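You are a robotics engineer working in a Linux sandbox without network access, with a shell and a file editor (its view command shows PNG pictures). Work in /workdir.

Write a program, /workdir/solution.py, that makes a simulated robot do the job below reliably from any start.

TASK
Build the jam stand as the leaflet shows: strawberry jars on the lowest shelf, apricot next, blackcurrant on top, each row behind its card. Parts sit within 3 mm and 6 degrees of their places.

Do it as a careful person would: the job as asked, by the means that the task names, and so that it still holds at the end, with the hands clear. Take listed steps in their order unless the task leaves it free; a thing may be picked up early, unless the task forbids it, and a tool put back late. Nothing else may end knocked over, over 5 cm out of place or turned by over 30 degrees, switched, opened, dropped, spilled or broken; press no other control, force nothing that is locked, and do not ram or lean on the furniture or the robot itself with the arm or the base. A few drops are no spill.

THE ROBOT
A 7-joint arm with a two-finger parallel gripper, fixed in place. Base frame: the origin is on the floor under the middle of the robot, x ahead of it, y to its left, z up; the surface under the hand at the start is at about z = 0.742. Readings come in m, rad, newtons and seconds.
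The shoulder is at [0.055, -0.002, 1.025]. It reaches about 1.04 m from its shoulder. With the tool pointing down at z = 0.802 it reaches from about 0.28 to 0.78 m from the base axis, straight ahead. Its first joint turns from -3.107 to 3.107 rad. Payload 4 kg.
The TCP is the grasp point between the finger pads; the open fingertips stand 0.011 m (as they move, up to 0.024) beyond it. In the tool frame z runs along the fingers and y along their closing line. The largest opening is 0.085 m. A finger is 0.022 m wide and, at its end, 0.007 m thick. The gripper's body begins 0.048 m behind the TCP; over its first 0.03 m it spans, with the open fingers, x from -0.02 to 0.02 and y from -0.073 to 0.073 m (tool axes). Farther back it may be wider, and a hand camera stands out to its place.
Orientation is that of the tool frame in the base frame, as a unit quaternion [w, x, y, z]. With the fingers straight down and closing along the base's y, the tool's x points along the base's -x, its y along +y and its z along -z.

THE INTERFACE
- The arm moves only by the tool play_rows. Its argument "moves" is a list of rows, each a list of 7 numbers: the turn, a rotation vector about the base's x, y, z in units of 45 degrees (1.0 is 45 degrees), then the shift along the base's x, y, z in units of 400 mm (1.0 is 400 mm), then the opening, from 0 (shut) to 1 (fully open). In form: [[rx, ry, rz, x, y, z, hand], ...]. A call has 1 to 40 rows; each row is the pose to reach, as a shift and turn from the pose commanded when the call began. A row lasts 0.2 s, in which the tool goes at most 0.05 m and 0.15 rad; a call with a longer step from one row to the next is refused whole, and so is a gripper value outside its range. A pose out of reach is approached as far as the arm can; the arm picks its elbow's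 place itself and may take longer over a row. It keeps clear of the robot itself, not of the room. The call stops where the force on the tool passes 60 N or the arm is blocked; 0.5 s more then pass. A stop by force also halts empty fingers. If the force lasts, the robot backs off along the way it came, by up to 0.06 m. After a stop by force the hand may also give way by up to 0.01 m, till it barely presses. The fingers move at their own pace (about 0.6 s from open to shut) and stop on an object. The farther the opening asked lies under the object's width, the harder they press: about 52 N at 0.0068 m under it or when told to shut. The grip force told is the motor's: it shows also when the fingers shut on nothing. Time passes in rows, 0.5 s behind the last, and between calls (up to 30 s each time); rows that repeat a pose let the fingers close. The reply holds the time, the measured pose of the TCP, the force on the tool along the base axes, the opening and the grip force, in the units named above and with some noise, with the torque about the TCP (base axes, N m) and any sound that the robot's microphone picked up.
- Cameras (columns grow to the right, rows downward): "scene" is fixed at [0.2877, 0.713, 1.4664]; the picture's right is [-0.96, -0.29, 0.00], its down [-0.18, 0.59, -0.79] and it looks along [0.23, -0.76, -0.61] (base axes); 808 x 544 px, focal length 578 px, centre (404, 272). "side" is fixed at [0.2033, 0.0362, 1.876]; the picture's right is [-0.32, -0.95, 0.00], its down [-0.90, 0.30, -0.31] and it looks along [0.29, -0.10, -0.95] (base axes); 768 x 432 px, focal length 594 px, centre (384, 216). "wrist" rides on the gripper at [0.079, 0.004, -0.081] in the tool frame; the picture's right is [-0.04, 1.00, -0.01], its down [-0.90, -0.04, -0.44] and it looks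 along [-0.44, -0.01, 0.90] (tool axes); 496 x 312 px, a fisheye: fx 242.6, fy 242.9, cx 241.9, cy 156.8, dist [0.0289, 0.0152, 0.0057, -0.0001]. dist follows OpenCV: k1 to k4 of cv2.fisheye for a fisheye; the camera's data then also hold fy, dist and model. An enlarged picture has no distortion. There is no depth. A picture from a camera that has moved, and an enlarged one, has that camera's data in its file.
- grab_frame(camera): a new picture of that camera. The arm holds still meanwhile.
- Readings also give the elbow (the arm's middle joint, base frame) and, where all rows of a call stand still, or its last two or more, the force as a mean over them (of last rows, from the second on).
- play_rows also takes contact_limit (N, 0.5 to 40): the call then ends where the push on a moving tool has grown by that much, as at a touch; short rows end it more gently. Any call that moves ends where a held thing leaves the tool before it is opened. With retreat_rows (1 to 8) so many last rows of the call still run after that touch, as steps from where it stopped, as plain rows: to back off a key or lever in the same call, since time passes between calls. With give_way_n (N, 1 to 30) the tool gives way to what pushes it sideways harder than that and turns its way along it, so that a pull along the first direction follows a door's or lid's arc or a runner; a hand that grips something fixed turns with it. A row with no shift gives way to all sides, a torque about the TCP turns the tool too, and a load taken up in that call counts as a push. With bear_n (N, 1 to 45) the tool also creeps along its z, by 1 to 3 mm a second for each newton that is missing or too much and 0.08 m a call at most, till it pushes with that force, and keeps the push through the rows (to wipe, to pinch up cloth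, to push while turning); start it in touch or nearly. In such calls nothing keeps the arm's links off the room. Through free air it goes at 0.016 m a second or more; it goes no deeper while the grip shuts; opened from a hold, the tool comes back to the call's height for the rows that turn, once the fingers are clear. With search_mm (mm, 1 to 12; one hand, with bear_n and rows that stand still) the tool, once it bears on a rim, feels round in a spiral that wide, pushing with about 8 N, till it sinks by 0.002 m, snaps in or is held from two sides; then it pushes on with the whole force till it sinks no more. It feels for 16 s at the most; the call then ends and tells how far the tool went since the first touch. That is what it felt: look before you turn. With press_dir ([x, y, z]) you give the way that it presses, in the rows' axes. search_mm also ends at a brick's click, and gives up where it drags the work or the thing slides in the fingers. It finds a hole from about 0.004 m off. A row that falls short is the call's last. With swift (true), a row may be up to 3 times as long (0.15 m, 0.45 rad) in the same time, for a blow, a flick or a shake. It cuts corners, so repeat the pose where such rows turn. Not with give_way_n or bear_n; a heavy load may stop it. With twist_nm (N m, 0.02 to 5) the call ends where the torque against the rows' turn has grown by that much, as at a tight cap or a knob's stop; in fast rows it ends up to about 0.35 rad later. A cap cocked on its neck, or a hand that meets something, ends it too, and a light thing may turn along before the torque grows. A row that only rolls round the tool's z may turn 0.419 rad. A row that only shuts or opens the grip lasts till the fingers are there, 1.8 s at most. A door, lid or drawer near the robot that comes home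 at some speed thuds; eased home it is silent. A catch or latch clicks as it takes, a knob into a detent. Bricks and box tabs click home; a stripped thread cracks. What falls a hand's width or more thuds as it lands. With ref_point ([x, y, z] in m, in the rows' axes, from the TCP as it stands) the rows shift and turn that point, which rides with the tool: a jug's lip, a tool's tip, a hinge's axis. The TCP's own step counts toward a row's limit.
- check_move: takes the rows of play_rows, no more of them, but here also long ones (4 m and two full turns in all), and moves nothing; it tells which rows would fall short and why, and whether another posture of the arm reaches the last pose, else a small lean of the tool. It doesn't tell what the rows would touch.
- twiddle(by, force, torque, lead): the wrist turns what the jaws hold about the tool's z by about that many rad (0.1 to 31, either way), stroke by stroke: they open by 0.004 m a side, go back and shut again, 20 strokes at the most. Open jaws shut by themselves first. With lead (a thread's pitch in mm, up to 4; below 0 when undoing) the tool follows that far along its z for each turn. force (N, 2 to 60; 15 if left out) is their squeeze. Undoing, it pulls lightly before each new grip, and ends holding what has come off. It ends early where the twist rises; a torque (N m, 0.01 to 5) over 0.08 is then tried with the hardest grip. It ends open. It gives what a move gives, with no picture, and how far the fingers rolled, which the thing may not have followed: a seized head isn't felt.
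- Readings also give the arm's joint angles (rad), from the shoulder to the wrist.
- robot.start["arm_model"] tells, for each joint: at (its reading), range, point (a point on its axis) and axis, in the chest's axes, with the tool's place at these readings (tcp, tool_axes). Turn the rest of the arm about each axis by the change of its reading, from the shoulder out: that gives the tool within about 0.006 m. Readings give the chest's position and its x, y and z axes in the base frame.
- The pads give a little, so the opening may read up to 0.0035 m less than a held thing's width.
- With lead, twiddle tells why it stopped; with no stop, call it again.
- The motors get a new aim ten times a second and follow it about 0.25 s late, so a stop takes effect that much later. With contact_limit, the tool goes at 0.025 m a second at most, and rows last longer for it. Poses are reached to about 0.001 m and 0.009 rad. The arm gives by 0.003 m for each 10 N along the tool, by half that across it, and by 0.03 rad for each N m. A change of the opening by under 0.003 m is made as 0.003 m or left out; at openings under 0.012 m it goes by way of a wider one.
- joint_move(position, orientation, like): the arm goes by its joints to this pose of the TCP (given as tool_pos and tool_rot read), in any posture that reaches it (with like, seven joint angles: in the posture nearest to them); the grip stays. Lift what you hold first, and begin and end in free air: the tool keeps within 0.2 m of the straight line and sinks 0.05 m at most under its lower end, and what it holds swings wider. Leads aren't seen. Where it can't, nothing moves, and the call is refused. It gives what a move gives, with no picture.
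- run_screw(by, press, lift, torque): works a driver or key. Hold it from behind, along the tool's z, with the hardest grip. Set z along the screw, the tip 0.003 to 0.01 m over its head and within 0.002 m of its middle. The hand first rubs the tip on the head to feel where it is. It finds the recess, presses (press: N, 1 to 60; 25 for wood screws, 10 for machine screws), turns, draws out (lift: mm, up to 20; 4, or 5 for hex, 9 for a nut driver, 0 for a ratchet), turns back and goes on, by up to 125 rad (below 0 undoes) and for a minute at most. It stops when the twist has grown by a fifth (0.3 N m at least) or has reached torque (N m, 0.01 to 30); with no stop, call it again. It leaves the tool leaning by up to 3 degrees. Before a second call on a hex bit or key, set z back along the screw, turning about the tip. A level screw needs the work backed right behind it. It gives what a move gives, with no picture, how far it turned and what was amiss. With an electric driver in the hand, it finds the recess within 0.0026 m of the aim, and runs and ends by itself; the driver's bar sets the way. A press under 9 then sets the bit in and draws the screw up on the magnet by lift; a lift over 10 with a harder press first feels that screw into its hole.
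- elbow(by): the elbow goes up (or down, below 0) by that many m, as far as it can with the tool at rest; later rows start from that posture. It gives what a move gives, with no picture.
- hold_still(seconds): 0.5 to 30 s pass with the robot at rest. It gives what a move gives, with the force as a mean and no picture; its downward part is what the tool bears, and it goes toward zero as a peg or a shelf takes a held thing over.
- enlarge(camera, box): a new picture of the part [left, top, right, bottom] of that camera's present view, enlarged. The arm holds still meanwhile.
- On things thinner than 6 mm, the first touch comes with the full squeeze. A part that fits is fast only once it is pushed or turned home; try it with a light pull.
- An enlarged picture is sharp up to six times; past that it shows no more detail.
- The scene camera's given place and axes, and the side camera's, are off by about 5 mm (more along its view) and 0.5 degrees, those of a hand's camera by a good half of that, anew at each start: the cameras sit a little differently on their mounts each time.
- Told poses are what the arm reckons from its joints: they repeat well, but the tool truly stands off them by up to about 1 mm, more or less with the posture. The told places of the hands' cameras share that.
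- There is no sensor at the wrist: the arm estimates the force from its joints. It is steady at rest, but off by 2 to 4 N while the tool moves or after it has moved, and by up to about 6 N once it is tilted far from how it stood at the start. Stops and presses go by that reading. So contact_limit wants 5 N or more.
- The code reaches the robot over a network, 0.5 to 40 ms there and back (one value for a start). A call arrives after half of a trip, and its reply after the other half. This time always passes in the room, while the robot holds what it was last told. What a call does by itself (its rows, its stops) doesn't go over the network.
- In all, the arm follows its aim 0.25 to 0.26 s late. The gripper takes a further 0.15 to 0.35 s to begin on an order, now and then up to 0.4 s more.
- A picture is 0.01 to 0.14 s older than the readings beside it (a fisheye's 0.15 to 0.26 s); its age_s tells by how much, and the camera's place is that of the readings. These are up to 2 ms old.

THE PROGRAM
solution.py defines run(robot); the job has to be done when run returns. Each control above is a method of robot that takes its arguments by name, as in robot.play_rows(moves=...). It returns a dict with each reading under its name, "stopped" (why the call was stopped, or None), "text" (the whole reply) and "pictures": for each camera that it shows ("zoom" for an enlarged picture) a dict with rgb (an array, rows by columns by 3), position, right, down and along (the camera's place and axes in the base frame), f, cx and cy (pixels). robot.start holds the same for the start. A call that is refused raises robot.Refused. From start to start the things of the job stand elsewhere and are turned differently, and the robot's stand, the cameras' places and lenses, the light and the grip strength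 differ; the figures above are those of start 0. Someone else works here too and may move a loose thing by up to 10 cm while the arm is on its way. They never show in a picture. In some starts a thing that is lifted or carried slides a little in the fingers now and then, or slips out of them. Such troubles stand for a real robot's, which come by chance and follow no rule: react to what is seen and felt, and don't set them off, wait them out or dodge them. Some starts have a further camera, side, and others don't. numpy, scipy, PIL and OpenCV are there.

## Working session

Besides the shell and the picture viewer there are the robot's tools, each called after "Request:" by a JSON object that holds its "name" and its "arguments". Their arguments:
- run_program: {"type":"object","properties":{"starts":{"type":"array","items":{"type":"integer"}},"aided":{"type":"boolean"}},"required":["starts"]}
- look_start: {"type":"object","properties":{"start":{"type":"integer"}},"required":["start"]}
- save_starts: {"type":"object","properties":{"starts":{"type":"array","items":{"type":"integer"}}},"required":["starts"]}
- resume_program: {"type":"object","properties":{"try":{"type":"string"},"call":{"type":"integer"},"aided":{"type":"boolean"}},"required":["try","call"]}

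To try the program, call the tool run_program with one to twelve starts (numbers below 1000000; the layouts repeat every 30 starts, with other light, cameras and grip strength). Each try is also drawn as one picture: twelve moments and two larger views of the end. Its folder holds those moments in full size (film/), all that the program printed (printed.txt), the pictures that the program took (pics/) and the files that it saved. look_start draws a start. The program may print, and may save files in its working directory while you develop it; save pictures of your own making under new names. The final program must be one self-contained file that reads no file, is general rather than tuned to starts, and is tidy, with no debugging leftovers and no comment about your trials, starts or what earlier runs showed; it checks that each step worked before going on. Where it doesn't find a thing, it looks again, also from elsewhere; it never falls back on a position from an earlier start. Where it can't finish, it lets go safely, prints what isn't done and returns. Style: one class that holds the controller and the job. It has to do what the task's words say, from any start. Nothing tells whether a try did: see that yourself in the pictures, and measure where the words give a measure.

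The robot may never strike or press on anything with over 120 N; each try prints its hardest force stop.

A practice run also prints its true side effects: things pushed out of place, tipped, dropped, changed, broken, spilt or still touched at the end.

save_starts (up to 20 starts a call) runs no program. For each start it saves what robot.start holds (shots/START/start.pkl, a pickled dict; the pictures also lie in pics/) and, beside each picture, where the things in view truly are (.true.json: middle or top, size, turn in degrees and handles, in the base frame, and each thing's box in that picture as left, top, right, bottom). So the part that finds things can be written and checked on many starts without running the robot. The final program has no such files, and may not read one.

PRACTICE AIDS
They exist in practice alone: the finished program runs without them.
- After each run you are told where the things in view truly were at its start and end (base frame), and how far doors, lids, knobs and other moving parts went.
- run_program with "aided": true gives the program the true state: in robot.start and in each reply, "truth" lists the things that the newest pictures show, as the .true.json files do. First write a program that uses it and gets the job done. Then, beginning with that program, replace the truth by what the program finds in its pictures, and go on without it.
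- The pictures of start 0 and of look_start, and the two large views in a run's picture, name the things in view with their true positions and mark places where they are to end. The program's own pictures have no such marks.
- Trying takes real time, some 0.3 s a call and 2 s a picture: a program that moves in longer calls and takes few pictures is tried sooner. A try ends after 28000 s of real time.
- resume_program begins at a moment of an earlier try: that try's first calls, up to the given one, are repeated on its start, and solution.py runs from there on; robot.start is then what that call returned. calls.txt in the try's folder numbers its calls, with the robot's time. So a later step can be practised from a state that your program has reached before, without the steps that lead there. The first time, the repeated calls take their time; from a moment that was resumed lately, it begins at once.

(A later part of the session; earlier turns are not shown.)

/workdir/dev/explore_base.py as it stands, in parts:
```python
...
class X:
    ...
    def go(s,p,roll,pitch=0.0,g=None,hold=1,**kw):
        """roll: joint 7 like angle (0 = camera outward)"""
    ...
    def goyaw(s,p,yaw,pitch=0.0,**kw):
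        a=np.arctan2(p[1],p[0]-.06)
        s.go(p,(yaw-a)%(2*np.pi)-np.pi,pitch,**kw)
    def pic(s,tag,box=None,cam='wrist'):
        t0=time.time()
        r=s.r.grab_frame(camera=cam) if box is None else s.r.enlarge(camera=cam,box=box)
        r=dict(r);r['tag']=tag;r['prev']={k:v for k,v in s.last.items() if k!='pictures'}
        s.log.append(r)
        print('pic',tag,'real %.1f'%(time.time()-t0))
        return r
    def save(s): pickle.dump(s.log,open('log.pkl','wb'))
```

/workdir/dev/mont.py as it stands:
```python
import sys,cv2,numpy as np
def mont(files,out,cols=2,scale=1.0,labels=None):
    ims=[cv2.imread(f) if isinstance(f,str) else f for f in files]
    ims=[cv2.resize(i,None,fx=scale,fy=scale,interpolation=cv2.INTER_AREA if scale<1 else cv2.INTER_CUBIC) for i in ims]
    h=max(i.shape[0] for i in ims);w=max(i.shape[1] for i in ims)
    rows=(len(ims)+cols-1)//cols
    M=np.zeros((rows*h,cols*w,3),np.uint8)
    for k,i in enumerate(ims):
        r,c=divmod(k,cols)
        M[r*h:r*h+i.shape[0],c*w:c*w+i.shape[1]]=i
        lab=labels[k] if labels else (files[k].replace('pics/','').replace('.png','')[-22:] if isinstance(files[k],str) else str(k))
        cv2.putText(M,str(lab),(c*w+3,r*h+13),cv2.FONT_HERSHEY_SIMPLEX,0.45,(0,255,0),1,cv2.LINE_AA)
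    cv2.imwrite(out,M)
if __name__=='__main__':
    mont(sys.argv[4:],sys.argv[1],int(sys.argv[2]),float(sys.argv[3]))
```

Request:
{"name": "run_program", "arguments": {"starts": [0], "aided": true}}

```text
start 0: the program ran to its end; ended at 63 s after 51 calls; force stops 0; side effects: none; picture: runs/004_start0/film.png
truly, at the start (base frame, m): jam stand base middle [0.506, -0.114, 0.758], turned -107.0 degrees; stepped side middle [0.288, -0.111, 0.792], turned 171.0 degrees; sign post middle [0.587, -0.352, 0.834], turned -29.0 degrees; stepped side middle [0.351, -0.082, 0.792], turned 168.0 degrees; sign post middle [0.571, -0.4, 0.834], turned -97.0 degrees; jar shelf middle [0.377, 0.185, 0.749], turned -94.0 degrees; flavour card middle [0.564, -0.493, 0.767], turned -108.0 degrees; strawberry jam jar middle [0.344, -0.449, 0.762], turned -80.0 degrees; strawberry jam jar middle [0.48, -0.408, 0.762], turned -101.0 degrees; strawberry jam jar middle [0.411, -0.305, 0.762], turned 79.0 degrees; jar shelf middle [0.452, 0.178, 0.749], turned -94.0 degrees; flavour card middle [0.532, -0.448, 0.767], turned -108.0 degrees; apricot jam jar middle [0.354, -0.28, 0.762], turned -76.0 degrees; apricot jam jar middle [0.398, -0.434, 0.762], turned -108.0 degrees; apricot jam jar middle [0.397, -0.516, 0.762], turned -83.0 degrees; jar shelf middle [0.547, 0.156, 0.749], turned -96.0 degrees
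truly, at the end (base frame, m): jam stand base middle [0.506, -0.114, 0.758], turned -107.0 degrees; stepped side middle [0.288, -0.111, 0.792], turned 171.0 degrees; sign post middle [0.587, -0.352, 0.834], turned -29.0 degrees; stepped side middle [0.351, -0.082, 0.792], turned 168.0 degrees; sign post middle [0.571, -0.4, 0.834], turned -97.0 degrees; jar shelf middle [0.377, 0.185, 0.749], turned -94.0 degrees; flavour card middle [0.564, -0.493, 0.767], turned -108.0 degrees; strawberry jam jar middle [0.344, -0.449, 0.762], turned -80.0 degrees; strawberry jam jar middle [0.48, -0.408, 0.762], turned -101.0 degrees; strawberry jam jar middle [0.411, -0.305, 0.762], turned 79.0 degrees; jar shelf middle [0.452, 0.178, 0.749], turned -94.0 degrees; flavour card middle [0.532, -0.448, 0.767], turned -108.0 degrees; apricot jam jar middle [0.354, -0.28, 0.762], turned -76.0 degrees; apricot jam jar middle [0.398, -0.434, 0.762], turned -108.0 degrees; apricot jam jar middle [0.397, -0.516, 0.762], turned -83.0 degrees; jar shelf middle [0.547, 0.156, 0.749], turned -96.0 degrees
(row 1: joint 7 at its end (1 is at the shoulder); short by 0.016 m and 0.593 rad; another posture of the arm reaches the last pose)', 'truth': [{'name': 'jam stand base', 'centre': [0.506, -0.114, 0.758], 'size': [0.254, 0.224, 0.033], 'yaw': -107.0, 'tilt': 0, 'foot_top_z': [0.742, 0.775]}, {'name': 'stepped side', 'centre': [0.288, -0.111, 0.792], 'size': [0.015, 0.183, 0.1], 'yaw': 171.0, 'tilt': 0, 'foot_top_z': [0.742, 0.842]}, {'name': 'sign post', 'centre': [0.587, -0.352, 0.834], 'size': [0.012, 0.012, 0.173], 'yaw': -29.0, 'tilt': 0, 'foot_top_z': [0.747, 0.92]}, {'name': 'stepped side', 'centre': [0.351, -0.082, 0.792], 'size': [0.015, 0.183, 0.1], 'yaw': 168.0, 'tilt': 0, 'foot_top_z':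 [0.742, 0.842]}, {'name': 'sign post', 'centre': [0.571, -0.4, 0.834], 'size': [0.012, 0.012, 0.173], 'yaw': -97.0, 'tilt': 0, 'foot_top_z': [0.747, 0.92]}, {'name': 'jar shelf', 'centre': [0.377, 0.185, 0.749], 'size': [0.24, 0.059, 0.014], 'yaw': -94.0, 'tilt': 0, 'foot_top_z': [0.742, 0.756]}, {'name': 'flavour card', 'centre': [0.564, -0.493, 0.767], 'size': [0.057, 0.004, 0.028], 'yaw': -108.0, 'tilt': 0, 'foot_top_z': [0.753, 0.782]}, {'name': 'strawberry jam jar', 'centre': [0.344, -0.449, 0.762], 'size': [0.041, 0.041, 0.041], 'yaw': -80.0, 'tilt': 0, 'foot_top_z': [0.742, 0.783]}, {'name': 'strawberry jam jar', 'centre': [0.48, -0.408, 0.762], 'size': [0.041, 0.041, 0.041], 'yaw': -101.0, 'tilt': 0, 'foot_top_z': [0.742, 0.783]}, {'name': 'strawberry jam jar', 'centre': [0.411, -0.305, 0.762], 'size': [0.041, 0.041, 0.041], 'yaw': 79.0, 'tilt': 0, 'foot_top_z': [0.742, 0.783]}, {'name': 'jar shelf', 'centre': [0.452, 0.178, 0.749], 'size': [0.24, 0.059, 0.014], 'yaw': -94.0, 'tilt': 0, 'foot_top_z': [0.742, 0.756]}, {'name': 'flavour card', 'centre': [0.532, -0.448, 0.767], 'size': [0.057, 0.004, 0.028], 'yaw': -108.0, 'tilt': 0, 'foot_top_z': [0.753, 0.782]}, {'name': 'apricot jam jar', 'centre': [0.354, -0.28, 0.762], 'size': [0.041, 0.041, 0.041], 'yaw': -76.0, 'tilt': 0, 'foot_top_z': [0.742, 0.783]}, {'name': 'apricot jam jar', 'centre': [0.398, -0.434, 0.762], 'size': [0.041, 0.041, 0.041], 'yaw': -108.0, 'tilt': 0, 'foot_top_z': [0.742, 0.783]}, {'name': 'apricot jam jar', 'centre': [0.397, -0.516, 0.762], 'size': [0.041, 0.041, 0.041], 'yaw': -83.0, 'tilt': 0, 'foot_top_z': [0.742, 0.783]}, {'name': 'jar shelf', 'centre': [0.547, 0.156, 0.749], 'size': [0.24, 0.059, 0.014], 'yaw': -96.0, 'tilt': 0, 'foot_top_z': [0.742, 0.756]}], 'pictures': {}}
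```

```bash
cd /workdir; ls runs/004_start0; cut -c1-330 runs/004_start0/printed.txt | grep -v '^pic [bsh]'; P=runs/004_start0/pics; python3 dev/mont.py dev/a.png 4 0.8 $(ls $P/*wrist.png | tail -n +3)
```

```text
calls.txt
film
film.png
log.pkl
pics
printed.txt
solution.py
[{'name': 'jam stand base', 'centre': [0.506, -0.114, 0.758], 'size': [0.254, 0.224, 0.033], 'yaw': -107.0, 'tilt': 0, 'foot_top_z': [0.742, 0.775]}, {'name': 'stepped side', 'centre': [0.288, -0.111, 0.792], 'size': [0.015, 0.183, 0.1], 'yaw': 171.0, 'tilt': 0, 'foot_top_z': [0.742, 0.842]}]
go 4 rows real 1.2 t 1.4 err [-0.1  0.   0.5] [-0.24  0.08  0.01] F [0.3, 1.0, -0.1] None [-0.948, 0.3, -0.084, 1.552, 0.028, 1.288, -2.026] []
time: 1.4
tool_pos: [0.3299, -0.33, 1.0305]
tool_rot: [-0.001, -0.128, 0.992, -0.002]
contact_force: [0.3, 1.0, -0.1]
moment: [-0.23, 0.0, 0.11]
grip_width: 0.0852
grasp_force: 0.1
joint angles: [-0.948, 0.3, -0.084, 1.552, 0.028, 1.288, -2.026]
elbow: [0.128, -0.104, 1.427]
joints allow a turn about the tool's z of: [1.047, -6.109]
chest position: [-0.0003, 0.0, 1.0248]
chest axes: [[1.0, 0.0, 0.0], [0.0, 1.0, 0.0], [0.0, 0.0, 1.0]]
dict_keys(['stopped', 'text', 'time', 'tool_pos', 'tool_rot', 'contact_force', 'moment', 'grip_width', 'grasp_force', 'joint angles', 'elbow', "joints allow a turn about the tool's z of", 'chest position', 'chest axes', 'truth', 'pictures'])
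pic a real 0.9
taken dict_keys(['stopped', 'text', 'taken', 'truth', 'pictures', 'tag', 'prev'])
go 8 rows real 2.1 t 3.6 err [0.2 0.8 0. ] [0.11 0.03 0.09] F [-0.4, 1.2, 1.3] None [-0.429, 0.443, -0.262, 1.56, 0.12, 1.155, -2.506] []
go 13 rows real 2.9 t 6.8 err [-0.1  0.5  0.2] [-0.2   0.11  0.07] F [-0.4, 0.9, 1.3] None [-0.663, 0.506, -0.637, 1.55, 0.318, 1.192, -1.082] []
go 13 rows real 2.8 t 9.9 err [ 0.5 -0.4  0.5] [ 0.03 -0.11  0.08] F [0.3, 0.6, 1.3] None [-0.869, 0.646, -1.045, 1.541, 0.572, 1.286, 0.3] []
go 13 rows real 2.6 t 13.1 err [-0.3 -0.9  0.6] [ 0.26 -0.01  0.11] F [-0.1, 0.1, 1.6] None [-0.969, 0.873, -1.438, 1.538, 0.86, 1.489, 1.662] []
1.28 times; it has an f, cx and cy of its own {'position': array([ 0.466 , -0.0461,  1.052 ]), 'right': array([0.8559, 0.5168, 0.0143]), 'down': array([ 0.46  , -0.774 ,  0.4351]), 'along': array([ 0.236 , -0.3659, -0.9002]), 'f': 310.3, 'cx': 234.6, 'cy': 325.5, 'age_s': 0.165, 'rgb': (496, 496, 3)}
go 5 rows real 1.3 t 14.7 err [-0.8 -0.3  0.1] [-0.02 -0.26 -0.1 ] F [0.7, 0.4, 0.2] None [-1.367, 0.735, -1.66, 2.121, 0.791, 1.223, 1.436] []
go 13 rows real 2.8 t 17.8 err [0.  0.  0.5] [-0.06 -0.25 -0.  ] F [-1.3, -0.8, 1.4] None [-1.314, 0.354, -1.248, 2.121, 0.421, 0.942, 0.321] []
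go 13 rows real 2.7 t 20.9 err [-0.3  0.2  0. ] [ 0.26 -0.02 -0.1 ] F [-1.3, 0.0, 1.6] None [-1.03, 0.208, -0.82, 2.124, 0.192, 0.885, -1.016] []
go 13 rows real 2.7 t 24.1 err [-0.1  0.   0.2] [-0.11 -0.02  0.04] F [-0.6, 1.4, 1.1] None [-0.785, 0.161, -0.529, 2.131, 0.106, 0.874, -2.519] []
go 9 rows real 2.7 t 27.2 err [ 0.2 -1.   0. ] [-0.1  -0.06 -0.12] F [-0.3, 1.2, 2.5] None [-0.035, 0.564, -0.679, 1.789, 0.431, 0.942, -2.803] []
go 13 rows real 2.6 t 30.3 err [-0.2 -0.7  0.2] [ 0.    0.   -0.01] F [0.0, 0.6, 1.3] None [-0.244, 0.733, -1.086, 1.784, 0.731, 1.091, -1.475] []
go 13 rows real 2.8 t 33.5 err [ 0.3 -1.1  0.2] [ 0.16 -0.03  0.09] F [-1.0, -0.5, 1.1] None [-0.335, 0.981, -1.44, 1.78, 1.007, 1.346, -0.11] []
go 13 rows real 2.7 t 36.6 err [ 0.4 -0.9  0.5] [0.24 0.08 0.01] F [-0.9, 0.5, 0.9] None [-0.326, 1.199, -1.691, 1.778, 1.182, 1.6, 1.346] []
go 5 rows real 1.8 t 39.0 err [-0.1  0.2  0. ] [ 0.14  0.08 -0.13] F [0.9, 1.1, 0.9] None [-0.302, 1.265, -1.595, 1.26, 1.285, 1.684, 1.651] []
go 13 rows real 2.5 t 42.2 err [-0.1  0.2  0.1] [-0.2  -0.11 -0.06] F [0.4, 0.9, 2.0] None [-0.297, 1.159, -1.412, 1.262, 1.134, 1.557, 0.105] []
go 13 rows real 2.5 t 45.3 err [-0.   0.8 -0.2] [-0.11  0.03 -0.09] F [-0.7, -0.1, 1.2] None [-0.264, 1.037, -1.176, 1.258, 0.935, 1.412, -1.403] []
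go 13 rows real 2.4 t 48.5 err [ 0.2 -0.3  0.3] [-0.2  -0.11  0.16] F [-0.7, 0.2, 2.8] None [-0.176, 0.901, -0.864, 1.267, 0.677, 1.267, -2.854] []
go 6 rows real 1.5 t 50.2 err [-0.3  0.6  0.3] [-0.02 -0.26  0.22] F [0.7, 1.6, 0.7] None [-0.527, 0.642, -0.939, 1.403, 0.52, 1.349, -2.822] []
go 13 rows real 2.7 t 53.5 err [-0.7 -0.4 -0.4] [0.11 0.   0.12] F [-0.1, -0.2, 2.2] None [-0.887, 1.023, -0.668, 0.552, 0.559, 1.663, -2.576] []
pic rack real 1.2
pic rackz real 0.8
go 13 rows real 2.5 t 56.6 err [0.  0.2 0. ] [0.08 0.24 0.27] F [-0.6, 1.2, 0.7] None [-0.915, 1.063, -0.876, 0.539, 0.745, 1.707, -1.023] []
pic rack real 0.9
pic rackz real 0.8
go 13 rows real 2.6 t 59.8 err [ 0.3  0.6 -0.6] [ 0.   -0.11 -0.02] F [-0.5, 1.2, 1.3] None [-0.941, 1.086, -1.025, 0.555, 0.871, 1.724, 0.536] []
pic rack real 1.2
pic rackz real 0.9
go 13 rows real 2.4 t 63.0 err [-0.3  0.1  0.4] [ 0.    0.   -0.07] F [0.4, 0.5, 1.5] None [-0.953, 1.122, -1.185, 0.545, 1.018, 1.77, 2.108] []
pic rack real 0.9
pic rackz real 0.7
{'stopped': None, 'text': 'would fall short: row 1 (row 1: joint 4 at its end (1 is at the shoulder); short by 0.157 m and 0.0 rad; no clear posture reaches the last pose from here)', 'would fall short': 'row 1 (row 1: joint 4 at its end (1 is at the shoulder); short by 0.157 m and 0.0 rad; no clear posture reaches the last pose
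{'stopped': None, 'text': 'every row is in reach', 'every row is in reach': '', 'truth': [{'name': 'jam stand base', 'centre': [0.506, -0.114, 0.758], 'size': [0.254, 0.224, 0.033], 'yaw': -107.0, 'tilt': 0, 'foot_top_z': [0.742, 0.775]}, {'name': 'stepped side', 'centre': [0.288, -0.111, 0.792], 'size': [0.015, 0.183, 0.1], 'ya
{'stopped': None, 'text': 'would fall short: row 1 (row 1: joint 7 at its end (1 is at the shoulder); short by 0.016 m and 0.593 rad; another posture of the arm reaches the last pose)', 'would fall short': 'row 1 (row 1: joint 7 at its end (1 is at the shoulder); short by 0.016 m and 0.593 rad; another posture of the arm reaches
```

View /workdir/dev/a.png

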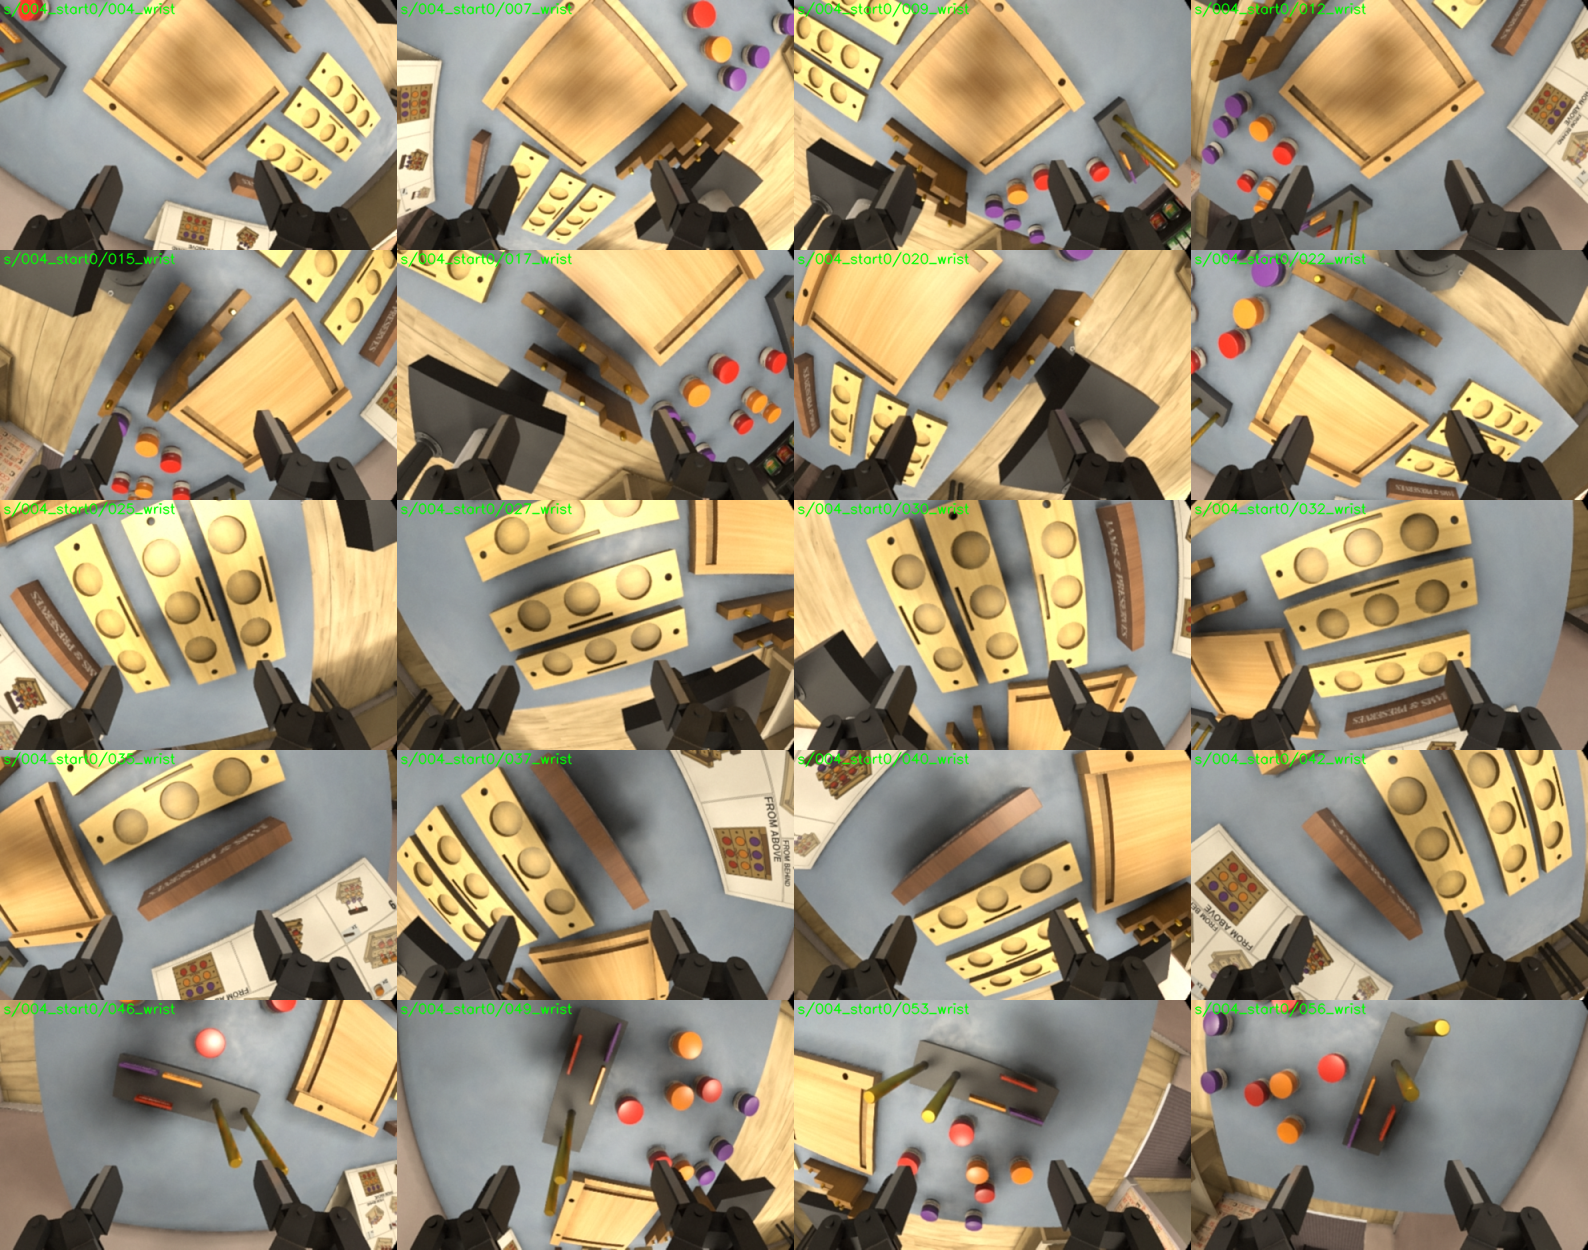

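```bash
cd /workdir && P=runs/004_start0/pics; python3 dev/mont.py dev/a.png 3 1 $(ls $P/*zoom.png); cat $P/047_zoom.json; cat $P/046_wrist.json; ls $P | tr '\n' ' '
```

```text
{"position": [0.4698, -0.4367, 1.0511], "right": [0.0265, 0.9996, 0.0136], "down": [0.8984, -0.0298, 0.438], "along": [0.4382, 0.0006, -0.8989], "f": 397.3, "cx": 233.7, "cy": 283.7, "age_s": 0.177}{"position": [0.4697, -0.4367, 1.0511], "right": [0.0266, 0.9996, 0.0137], "down": [0.8985, -0.0299, 0.4379], "along": [0.4382, 0.0007, -0.8989], "f": 242.6, "cx": 241.9, "cy": 156.8, "fy": 242.9, "dist": [0.0289, 0.0152, 0.0057, -0.0001], "model": "fisheye", "age_s": 0.157}000_scene.json 000_scene.png 000_side.json 000_side.png 000_wrist.json 000_wrist.png 002_wrist.json 002_wrist.png 004_wrist.json 004_wrist.png 007_wrist.json 007_wrist.png 009_wrist.json 009_wrist.png 012_wrist.json 012_wrist.png 013_zoom.json 013_zoom.png 015_wrist.json 015_wrist.png 017_wrist.json 017_wrist.png 020_wrist.json 020_wrist.png 022_wrist.json 022_wrist.png 025_wrist.json 025_wrist.png 027_wrist.json 027_wrist.png 030_wrist.json 030_wrist.png 032_wrist.json 032_wrist.png 035_wrist.json 035_wrist.png 037_wrist.json 037_wrist.png 040_wrist.json 040_wrist.png 042_wrist.json 042_wrist.png 046_wrist.json 046_wrist.png 047_zoom.json 047_zoom.png 049_wrist.json 049_wrist.png 050_zoom.json 050_zoom.png 053_wrist.json 053_wrist.png 054_zoom.json 054_zoom.png 056_wrist.json 056_wrist.png 057_zoom.json 057_zoom.png 
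```

View /workdir/dev/a.png

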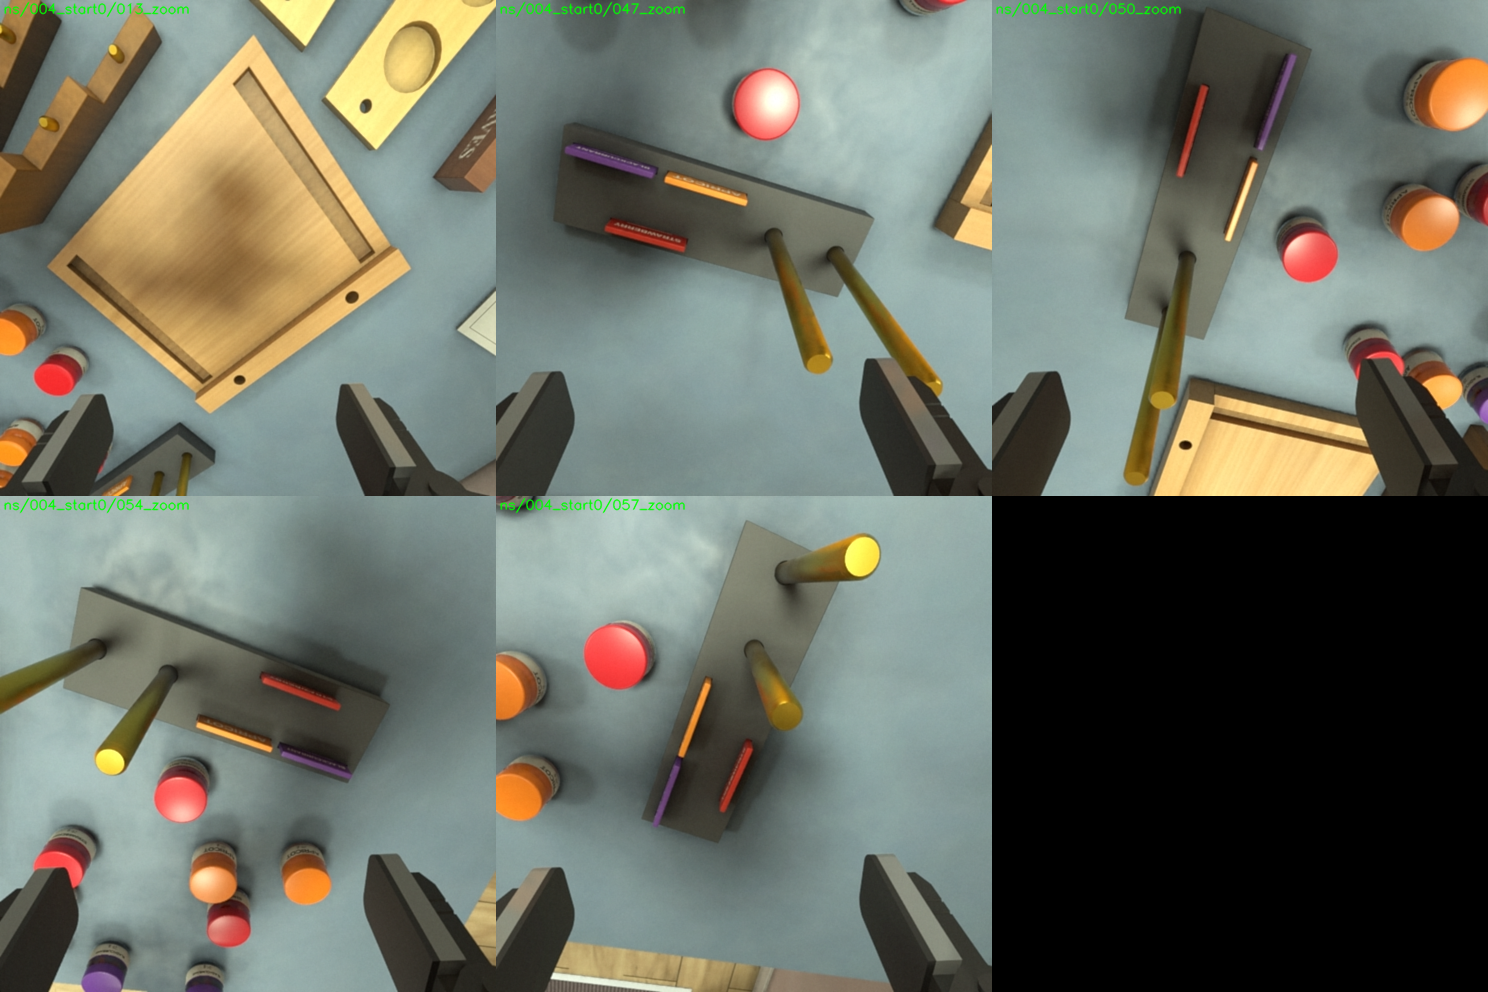

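```bash
cd /workdir && cat > dev/vis0.py <<'EOF'
import numpy as np, cv2, pickle, json
from scipy.spatial.transform import Rotation as Rot
def Rz(a): return Rot.from_rotvec([0,0,a]).as_matrix()
def qR(q): return Rot.from_quat([q[1],q[2],q[3],q[0]]).as_matrix()
def mkview(p):
    v=dict(p); A=np.array([p['right'],p['down'],p['along']],float).T
    v['R']=Rot.from_matrix(A).as_matrix(); v['t']=np.array(p['position'],float); return v
def loadpic(path):
    p=json.load(open(path+'.json')); p['rgb']=cv2.imread(path+'.png')[:,:,::-1].copy(); return mkview(p)
def project(v,P,R=None,t=None):
    C=(P-(v['t'] if t is None else t))@(v['R'] if R is None else R)
    if v.get('model')=='fisheye':
        r=np.hypot(C[...,0],C[...,1])+1e-12; th=np.arctan2(r,C[...,2]); k=v['dist']; t2=th*th
        m=th*(1+t2*(k[0]+t2*(k[1]+t2*(k[2]+t2*k[3]))))/r
    else: m=1/np.maximum(C[...,2],1e-6)
    return np.stack([v['cx']+v['f']*C[...,0]*m,v['cy']+v.get('fy',v['f'])*C[...,1]*m],-1)
def ortho(v,o,ex,ey,xr,yr,ppm=3,s=1.0,grid=10):
    xs=np.arange(xr[0],xr[1],1/ppm);ys=np.arange(yr[1],yr[0],-1/ppm)
    X,Y=np.meshgrid(xs,ys)
    P=np.array(o)+(X[...,None]*ex+Y[...,None]*ey)*s/1000
    uv=project(v,P).astype(np.float32)
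    im=cv2.remap(v['rgb'][:,:,::-1].copy(),uv[...,0],uv[...,1],cv2.INTER_CUBIC)
    ov=im.copy()
    for x in range(int(np.ceil(xr[0]/grid))*grid,xr[1],grid):
        c=int((x-xr[0])*ppm);cv2.line(ov,(c,0),(c,im.shape[0]),(255,0,0) if x%50==0 else (255,255,255),1)
        if x%50==0: cv2.putText(im,str(x),(c,10),0,0.35,(0,0,255),1);cv2.putText(ov,str(x),(c,10),0,0.35,(0,0,255),1)
    for y in range(int(np.ceil(yr[0]/grid))*grid,yr[1],grid):
        c=int((yr[1]-y)*ppm);cv2.line(ov,(0,c),(im.shape[1],c),(255,0,0) if y%50==0 else (255,255,255),1)
        if y%50==0: cv2.putText(im,str(y),(0,c),0,0.35,(0,0,255),1);cv2.putText(ov,str(y),(0,c),0,0.35,(0,0,255),1)
    return cv2.addWeighted(im,.75,ov,.25,0)
EOF
cat > dev/t1.py <<'EOF'
from vis0 import *
from mont import mont
L=pickle.load(open('../runs/004_start0/log.pkl','rb'))
V=[(r['tag'],mkview(list(r['pictures'].values())[0])) for r in L]
g=lambda t:[v for k,v in V if k==t]
s=1.017
def fr(y): R=Rz(np.radians(y)); return R[:,0],R[:,1]
ims=[ortho(g('base')[0],[.506,-.114,.758],*fr(-107),(-135,135),(-120,120),3,s),
 np.vstack([ortho(g('shelf')[1],[.452,.178,.756],*fr(-94),(-135,135),(-40,40),3,s),
 ortho(g('header')[0],[.635,.125,.778],*fr(-91),(-135,135),(-40,40),3,s),
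 ortho(g('rackz')[0],[.56,-.435,.762],*fr(-108),(-135,135),(-50,50),3,s)]),
 ortho(g('side')[2],[.351,-.082,.742]-fr(168)[0]*.0075,fr(168)[1],np.array([0,0,1.]),(-100,100),(-10,110),4,s),
 ortho(loadpic('../runs/003_start0/pics/009_zoom'),[.48,-.408,.742],np.array([-0.985,-0.17,0]),np.array([0,0,1.]),(-50,50),(-30,70),5,s)]
mont(ims,'a.png',2)
EOF
cd dev && python3 t1.py
```

```text
(no output)
```

View /workdir/dev/a.png

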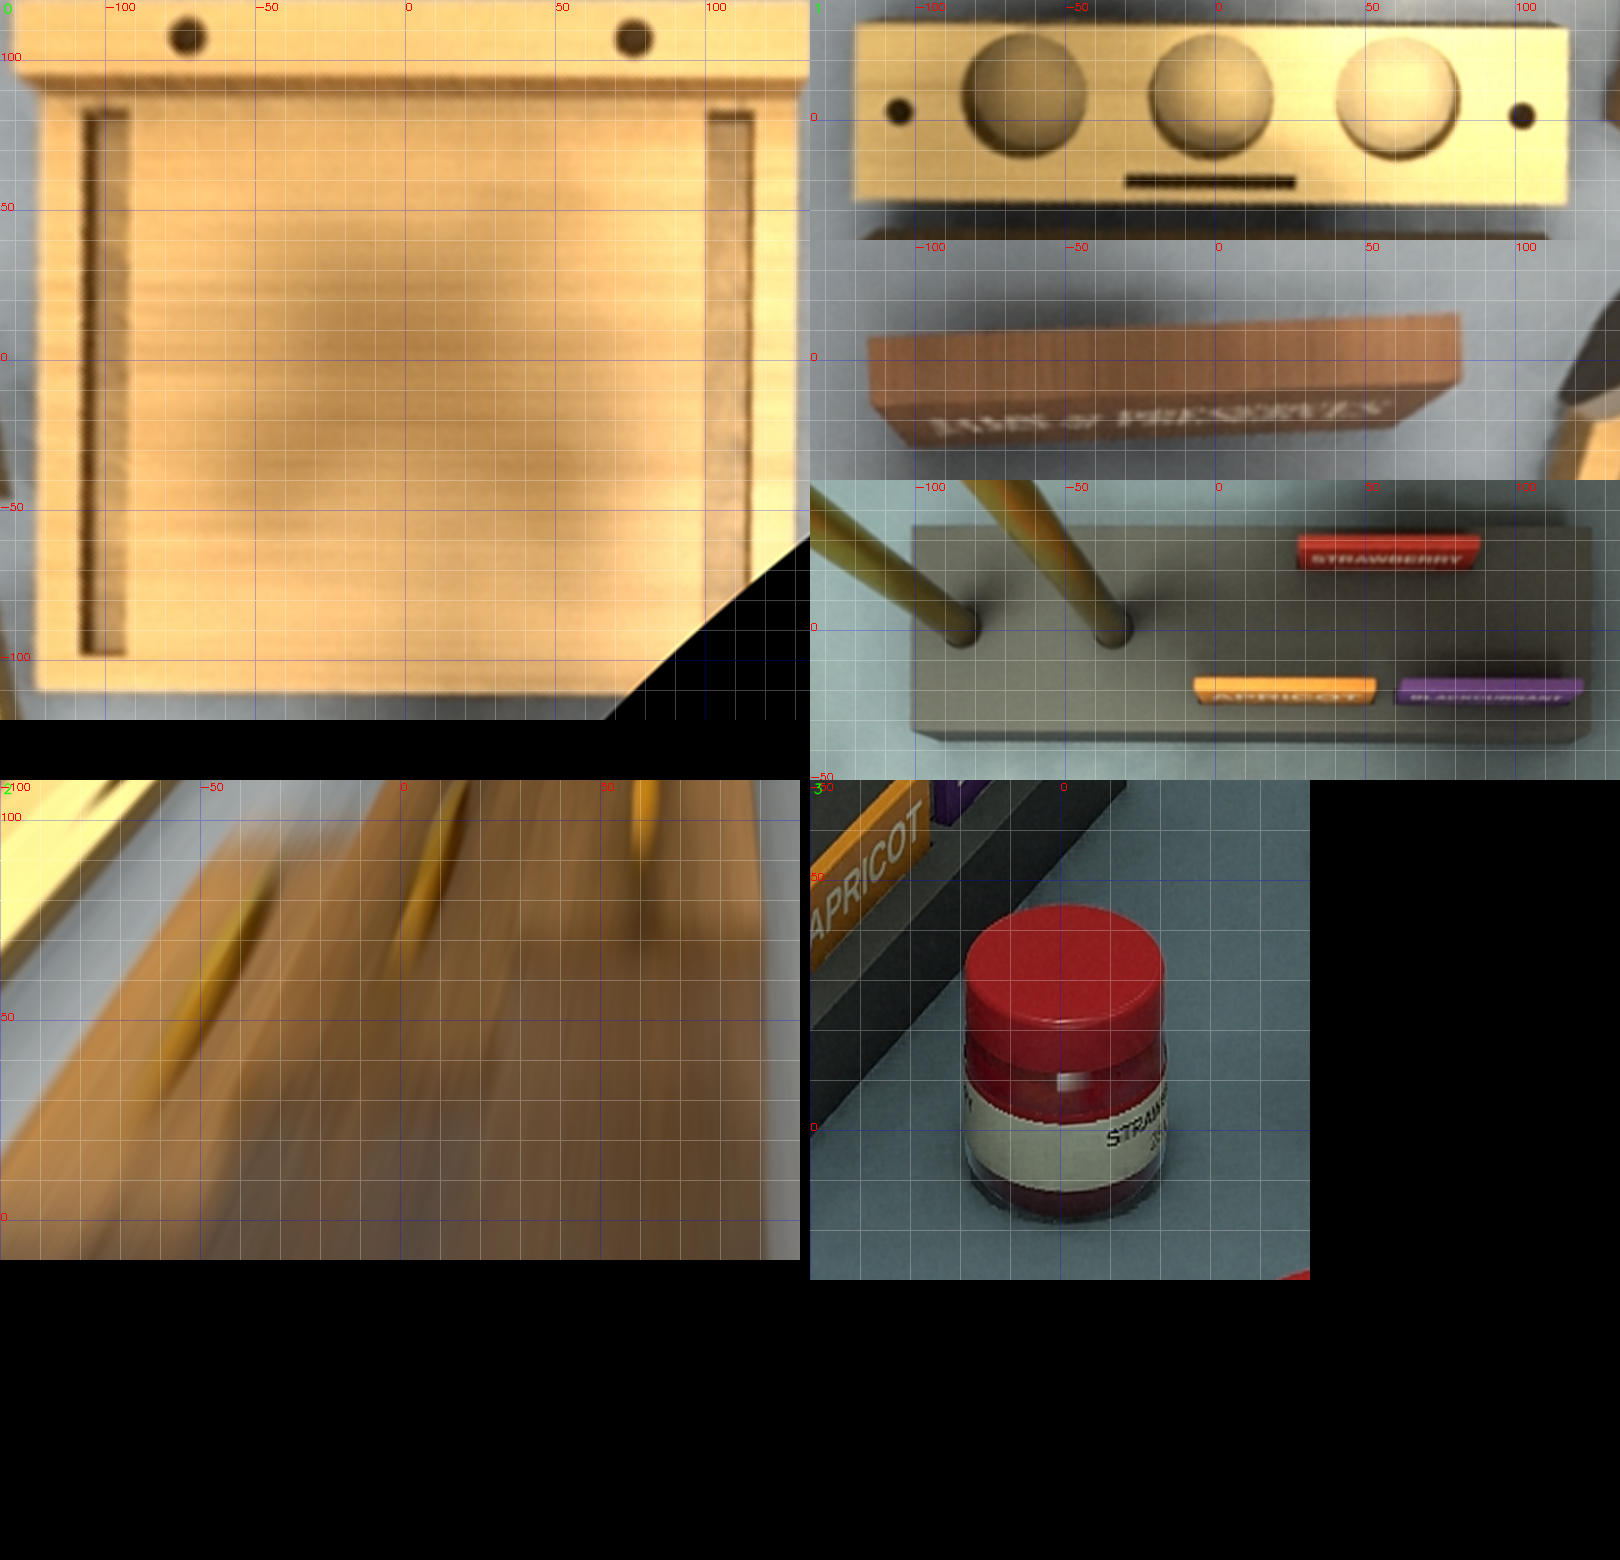

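```bash
cd /workdir && cat dev/explore_base.py > solution.py; cat >> solution.py <<'EOF'
def run(robot):
    x=X(robot)
    def elb():
        t0=time.time()
        r=robot.elbow(by=0.3); x.last=r
        print('elbow',r['time'],r['joint angles'],r['tool_pos'],r['stopped'],[ (k,v) for k,v in r.items() if k not in robot.start],time.time()-t0)
    Z=[90,0,402,312]
    x.go([0.33,-0.33,1.03],-2.0)
    x.pic('full',[0,0,496,312]); print({k:(v if k!='rgb' else v.shape) for k,v in x.log[-1]['pictures']['zoom'].items()})
    x.pic('full',Z); print({k:(v if k!='rgb' else v.shape) for k,v in x.log[-1]['pictures']['zoom'].items()})
    x.pic('finger',[60,180,190,310]); print({k:(v if k!='rgb' else v.shape) for k,v in x.log[-1]['pictures']['zoom'].items()})
    x.pic('finger',[290,180,420,310]); print({k:(v if k!='rgb' else v.shape) for k,v in x.log[-1]['pictures']['zoom'].items()})
    for bx in ([100,0,400,30],[100,-60,400,200],[240,150,250,160]):
        try:
            x.pic('test',bx); print(bx,x.log[-1]['text'],{k:(v if k!='rgb' else v.shape) for k,v in x.log[-1]['pictures']['zoom'].items()})
        except robot.Refused as e: print(bx,'refused',e)
    b=np.array([0.506,-0.114])
    for roll in (-2.4,-0.8,0.8,2.4):
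        x.go([*b,0.93],roll); x.pic('base',Z); x.pic('base')
    elb(); x.pic('base',Z)
    for p,yaw in (([0.42,-0.10,0.87],3.0),([0.40,-0.17,0.87],2.2),([0.28,0.0,0.87],-1.0),([0.33,-0.2,0.87],1.6)):
        x.goyaw(p,yaw); x.pic('side',Z)
    elb()
    for p,yaw in (([0.40,-0.36,0.82],-1.6),([0.45,-0.43,0.82],-0.3)):
        x.goyaw(p,yaw); x.pic('jar',Z)
    x.goyaw([0.45,-0.43,0.97],-0.3)
    x.goyaw([0.52,-0.40,0.95],-0.3); x.pic('rack',Z)
    x.goyaw([0.55,-0.42,0.95],1.5); x.pic('rack',Z)
    x.goyaw([0.58,-0.42,0.95],3.0); x.pic('rack',Z)
    x.goyaw([0.45,0.1,0.95],3.0)
    elb()
    for p,yaw in (([0.452,0.178,0.84],3.1),([0.452,0.178,0.84],-1.6),([0.56,0.15,0.84],-0.4),([0.62,0.10,0.84],1.6),([0.64,0.12,0.84],3.1)):
        x.goyaw(p,yaw); x.pic('shelf',Z)
    x.goyaw([0.42,0.1,1.0],1.83)
    elb()
    from numpy import array
    c=robot.start['pictures']['scene']
    def box(P,h):
        d=P-c['position'];u=c['cx']+c['f']*(d@c['right'])/(d@c['along']);v=c['cy']+c['f']*(d@c['down'])/(d@c['along'])
        return [int(u-h*1.48),int(v-h),int(u+h*1.48),int(v+h)]
    for g in (1,0.75,0.5,0.25,0.0):
        x.goyaw([0.42,0.1,1.0],1.83,0.6,g=g,hold=4); print(g,x.last['grip_width'],x.last['grasp_force'])
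        x.pic('grip',box(x.p-0.06*x.R[:,2],75),'scene'); x.pic('gripw')
    x.goyaw([0.42,0.1,1.0],1.83+1.57,0,g=.5)
    x.pic('grip',box(x.p-0.08*x.R[:,2],95),'scene')
    x.save()
EOF
```

```text
(no output)
```

Request:
{"name": "run_program", "arguments": {"starts": [0]}}

```text
start 0: the program ran to its end; ended at 97 s after 73 calls; force stops 0; side effects: none; picture: runs/005_start0/film.png
truly, at the start (base frame, m): jam stand base middle [0.506, -0.114, 0.758], turned -107.0 degrees; stepped side middle [0.288, -0.111, 0.792], turned 171.0 degrees; sign post middle [0.587, -0.352, 0.834], turned -29.0 degrees; stepped side middle [0.351, -0.082, 0.792], turned 168.0 degrees; sign post middle [0.571, -0.4, 0.834], turned -97.0 degrees; jar shelf middle [0.377, 0.185, 0.749], turned -94.0 degrees; flavour card middle [0.564, -0.493, 0.767], turned -108.0 degrees; strawberry jam jar middle [0.344, -0.449, 0.762], turned -80.0 degrees; strawberry jam jar middle [0.48, -0.408, 0.762], turned -101.0 degrees; strawberry jam jar middle [0.411, -0.305, 0.762], turned 79.0 degrees; jar shelf middle [0.452, 0.178, 0.749], turned -94.0 degrees; flavour card middle [0.532, -0.448, 0.767], turned -108.0 degrees; apricot jam jar middle [0.354, -0.28, 0.762], turned -76.0 degrees; apricot jam jar middle [0.398, -0.434, 0.762], turned -108.0 degrees; apricot jam jar middle [0.397, -0.516, 0.762], turned -83.0 degrees; jar shelf middle [0.547, 0.156, 0.749], turned -96.0 degrees
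truly, at the end (base frame, m): jam stand base middle [0.506, -0.114, 0.758], turned -107.0 degrees; stepped side middle [0.288, -0.111, 0.792], turned 171.0 degrees; sign post middle [0.587, -0.352, 0.834], turned -29.0 degrees; stepped side middle [0.351, -0.082, 0.792], turned 168.0 degrees; sign post middle [0.571, -0.4, 0.834], turned -97.0 degrees; jar shelf middle [0.377, 0.185, 0.749], turned -94.0 degrees; flavour card middle [0.564, -0.493, 0.767], turned -108.0 degrees; strawberry jam jar middle [0.344, -0.449, 0.762], turned -80.0 degrees; strawberry jam jar middle [0.48, -0.408, 0.762], turned -101.0 degrees; strawberry jam jar middle [0.411, -0.305, 0.762], turned 79.0 degrees; jar shelf middle [0.452, 0.178, 0.749], turned -94.0 degrees; flavour card middle [0.532, -0.448, 0.767], turned -108.0 degrees; apricot jam jar middle [0.354, -0.28, 0.762], turned -76.0 degrees; apricot jam jar middle [0.398, -0.434, 0.762], turned -108.0 degrees; apricot jam jar middle [0.397, -0.516, 0.762], turned -83.0 degrees; jar shelf middle [0.547, 0.156, 0.749], turned -96.0 degrees
e [0.297, 0.319, 0.063, 1.803, -0.021, 1.018, -0.37] []
elbow 62.5 [0.297, 0.321, 0.063, 1.801, -0.021, 1.018, -0.37] [0.4494, 0.0999, 0.9498] None [('out of reach, approached as far as the arm can', 'row 1')] 0.9359462261199951
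go 5 rows real 1.3 t 64.0 err [-0.4  0.1 -0.2] [-0.12 -0.11  0.21] F [-0.1, 0.4, 1.1] None [0.454, 0.55, 0.04, 1.862, -0.028, 0.73, -0.438] []
pic shelf real 0.8
go 13 rows real 2.4 t 67.2 err [-0.1 -0.2  0.2] [-0.   -0.16  0.05] F [0.2, 0.9, 2.2] None [0.148, 0.593, -0.401, 1.848, 0.321, 0.763, 0.82] []
pic shelf real 1.3
go 10 rows real 2.0 t 69.7 err [ 0.4 -0.3  0.1] [ 0.09 -0.14  0.07] F [-0.8, 0.6, 2.0] None [-0.108, 0.833, -0.705, 1.51, 0.597, 1.018, 1.99] []
pic shelf real 0.7
go 32 rows real 5.5 t 76.7 err [-0.4  0.4  0.2] [ 0.08 -0.08  0.03] F [-0.9, 0.1, 0.8] None [0.386, 0.82, 0.398, 1.346, -0.337, 1.04, -1.473] []
pic shelf real 1.1
go 12 rows real 2.3 t 79.7 err [-0.2 -0.5  0.4] [-0.34  0.12 -0.25] F [0.1, -0.2, 2.6] None [0.216, 0.853, 0.028, 1.218, -0.019, 1.073, -0.236] []
pic shelf real 0.8
go 11 rows real 2.2 t 82.4 err [-0.3 -0.6 -0.2] [ 0.18 -0.14 -0.06] F [0.9, 0.9, 2.0] None [0.546, 0.202, 0.34, 1.796, -0.075, 1.152, -1.494] []
elbow 83.2 [0.546, 0.204, 0.34, 1.794, -0.075, 1.154, -1.492] [0.4199, 0.0995, 0.9995] None [('out of reach, approached as far as the arm can', 'row 1')] 0.9595127105712891
go 9 rows real 1.9 t 85.5 err [ 0.2 -0.4 -0.1] [0.08 0.1  0.02] F [1.6, -1.4, 0.9] None [0.944, 0.36, 0.328, 1.772, 0.459, 1.29, -2.122] []
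1 0.0852 0.0
pic grip real 0.7
pic gripw real 0.6
go 5 rows real 1.5 t 87.5 err [ 0.2 -0.4 -0.1] [ 0.13  0.11 -0.  ] F [1.5, -1.4, 1.1] None [0.944, 0.36, 0.328, 1.772, 0.459, 1.29, -2.122] []
0.75 0.0639 0.1
pic grip real 1.0
pic gripw real 0.8
go 5 rows real 1.5 t 89.5 err [ 0.2 -0.4 -0.1] [ 0.13  0.11 -0.  ] F [1.6, -1.2, 0.8] None [0.944, 0.36, 0.328, 1.772, 0.459, 1.29, -2.122] []
0.5 0.042 0.1
pic grip real 0.8
pic gripw real 0.7
go 5 rows real 1.6 t 91.5 err [ 0.2 -0.4 -0.1] [ 0.13  0.11 -0.  ] F [1.6, -1.3, 0.9] None [0.944, 0.36, 0.328, 1.772, 0.459, 1.29, -2.122] []
0.25 0.0213 0.0
pic grip real 0.8
pic gripw real 0.7
go 5 rows real 1.8 t 93.5 err [ 0.2 -0.4 -0.1] [ 0.13  0.11 -0.  ] F [1.7, -1.5, 1.0] None [0.944, 0.36, 0.328, 1.772, 0.459, 1.29, -2.122] []
0.0 0.0 39.2
pic grip real 1.1
pic gripw real 0.7
go 14 rows real 2.9 t 96.9 err [-0.2 -0.3  0. ] [-0.13  0.1   0.01] F [-0.4, 1.3, 1.8] None [0.234, 0.208, -0.042, 1.778, 0.012, 1.155, -0.021] []
pic grip real 0.7
```

```bash
cd /workdir && grep -v '^pic\|^go' runs/005_start0/printed.txt | sed "s/'position.*'f'/f/" | cut -c1-250 | head -12; P=runs/005_start0/pics; python3 dev/mont.py dev/a.png 3 0.66 $(ls $P/*zoom.png | tail -6) $(ls $P/*wrist.png | tail -3);  python3 dev/mont.py dev/b.png 5 0.64 $(ls $P/*zoom.png | head -26 | sed -n '1,4p;8p;12,26p')
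```

```text
{f: 115.6, 'cx': 247.8, 'cy': 247.8, 'age_s': 0.164, 'rgb': (496, 496, 3)}
{f: 288.3, 'cx': 239.3, 'cy': 249.5, 'age_s': 0.17, 'rgb': (496, 496, 3)}
{f: 596.0, 'cx': 625.4, 'cy': -44.2, 'age_s': 0.167, 'rgb': (496, 496, 3)}
{f: 607.1, 'cx': -122.3, 'cy': -47.3, 'age_s': 0.174, 'rgb': (496, 496, 3)}
[100, 0, 400, 30] 1.26 times; it has an f, cx and cy of its own {f: 304.8, 'cx': 230.5, 'cy': 465.9, 'age_s': 0.16, 'rgb': (496, 496, 3)}
[100, -60, 400, 200] refused -60 is not a number from 0 to 312
[240, 150, 250, 160] 7.63 times; it has an f, cx and cy of its own {f: 1850.3, 'cx': 224.1, 'cy': 261.4, 'age_s': 0.153, 'rgb': (496, 496, 3)}
elbow 16.2 [-0.466, 0.496, -0.318, 1.627, 0.169, 1.049, 2.246] [0.5059, -0.1137, 0.93] None [('out of reach, approached as far as the arm can', 'row 1')] 1.9829277992248535
elbow 35.3 [-0.44, 0.332, 0.257, 2.133, -0.134, 0.689, -0.752] [0.3299, -0.2002, 0.8699] None [('out of reach, approached as far as the arm can', 'row 1')] 1.1389484405517578
elbow 62.5 [0.297, 0.321, 0.063, 1.801, -0.021, 1.018, -0.37] [0.4494, 0.0999, 0.9498] None [('out of reach, approached as far as the arm can', 'row 1')] 0.9359462261199951
elbow 83.2 [0.546, 0.204, 0.34, 1.794, -0.075, 1.154, -1.492] [0.4199, 0.0995, 0.9995] None [('out of reach, approached as far as the arm can', 'row 1')] 0.9595127105712891
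1 0.0852 0.0
```

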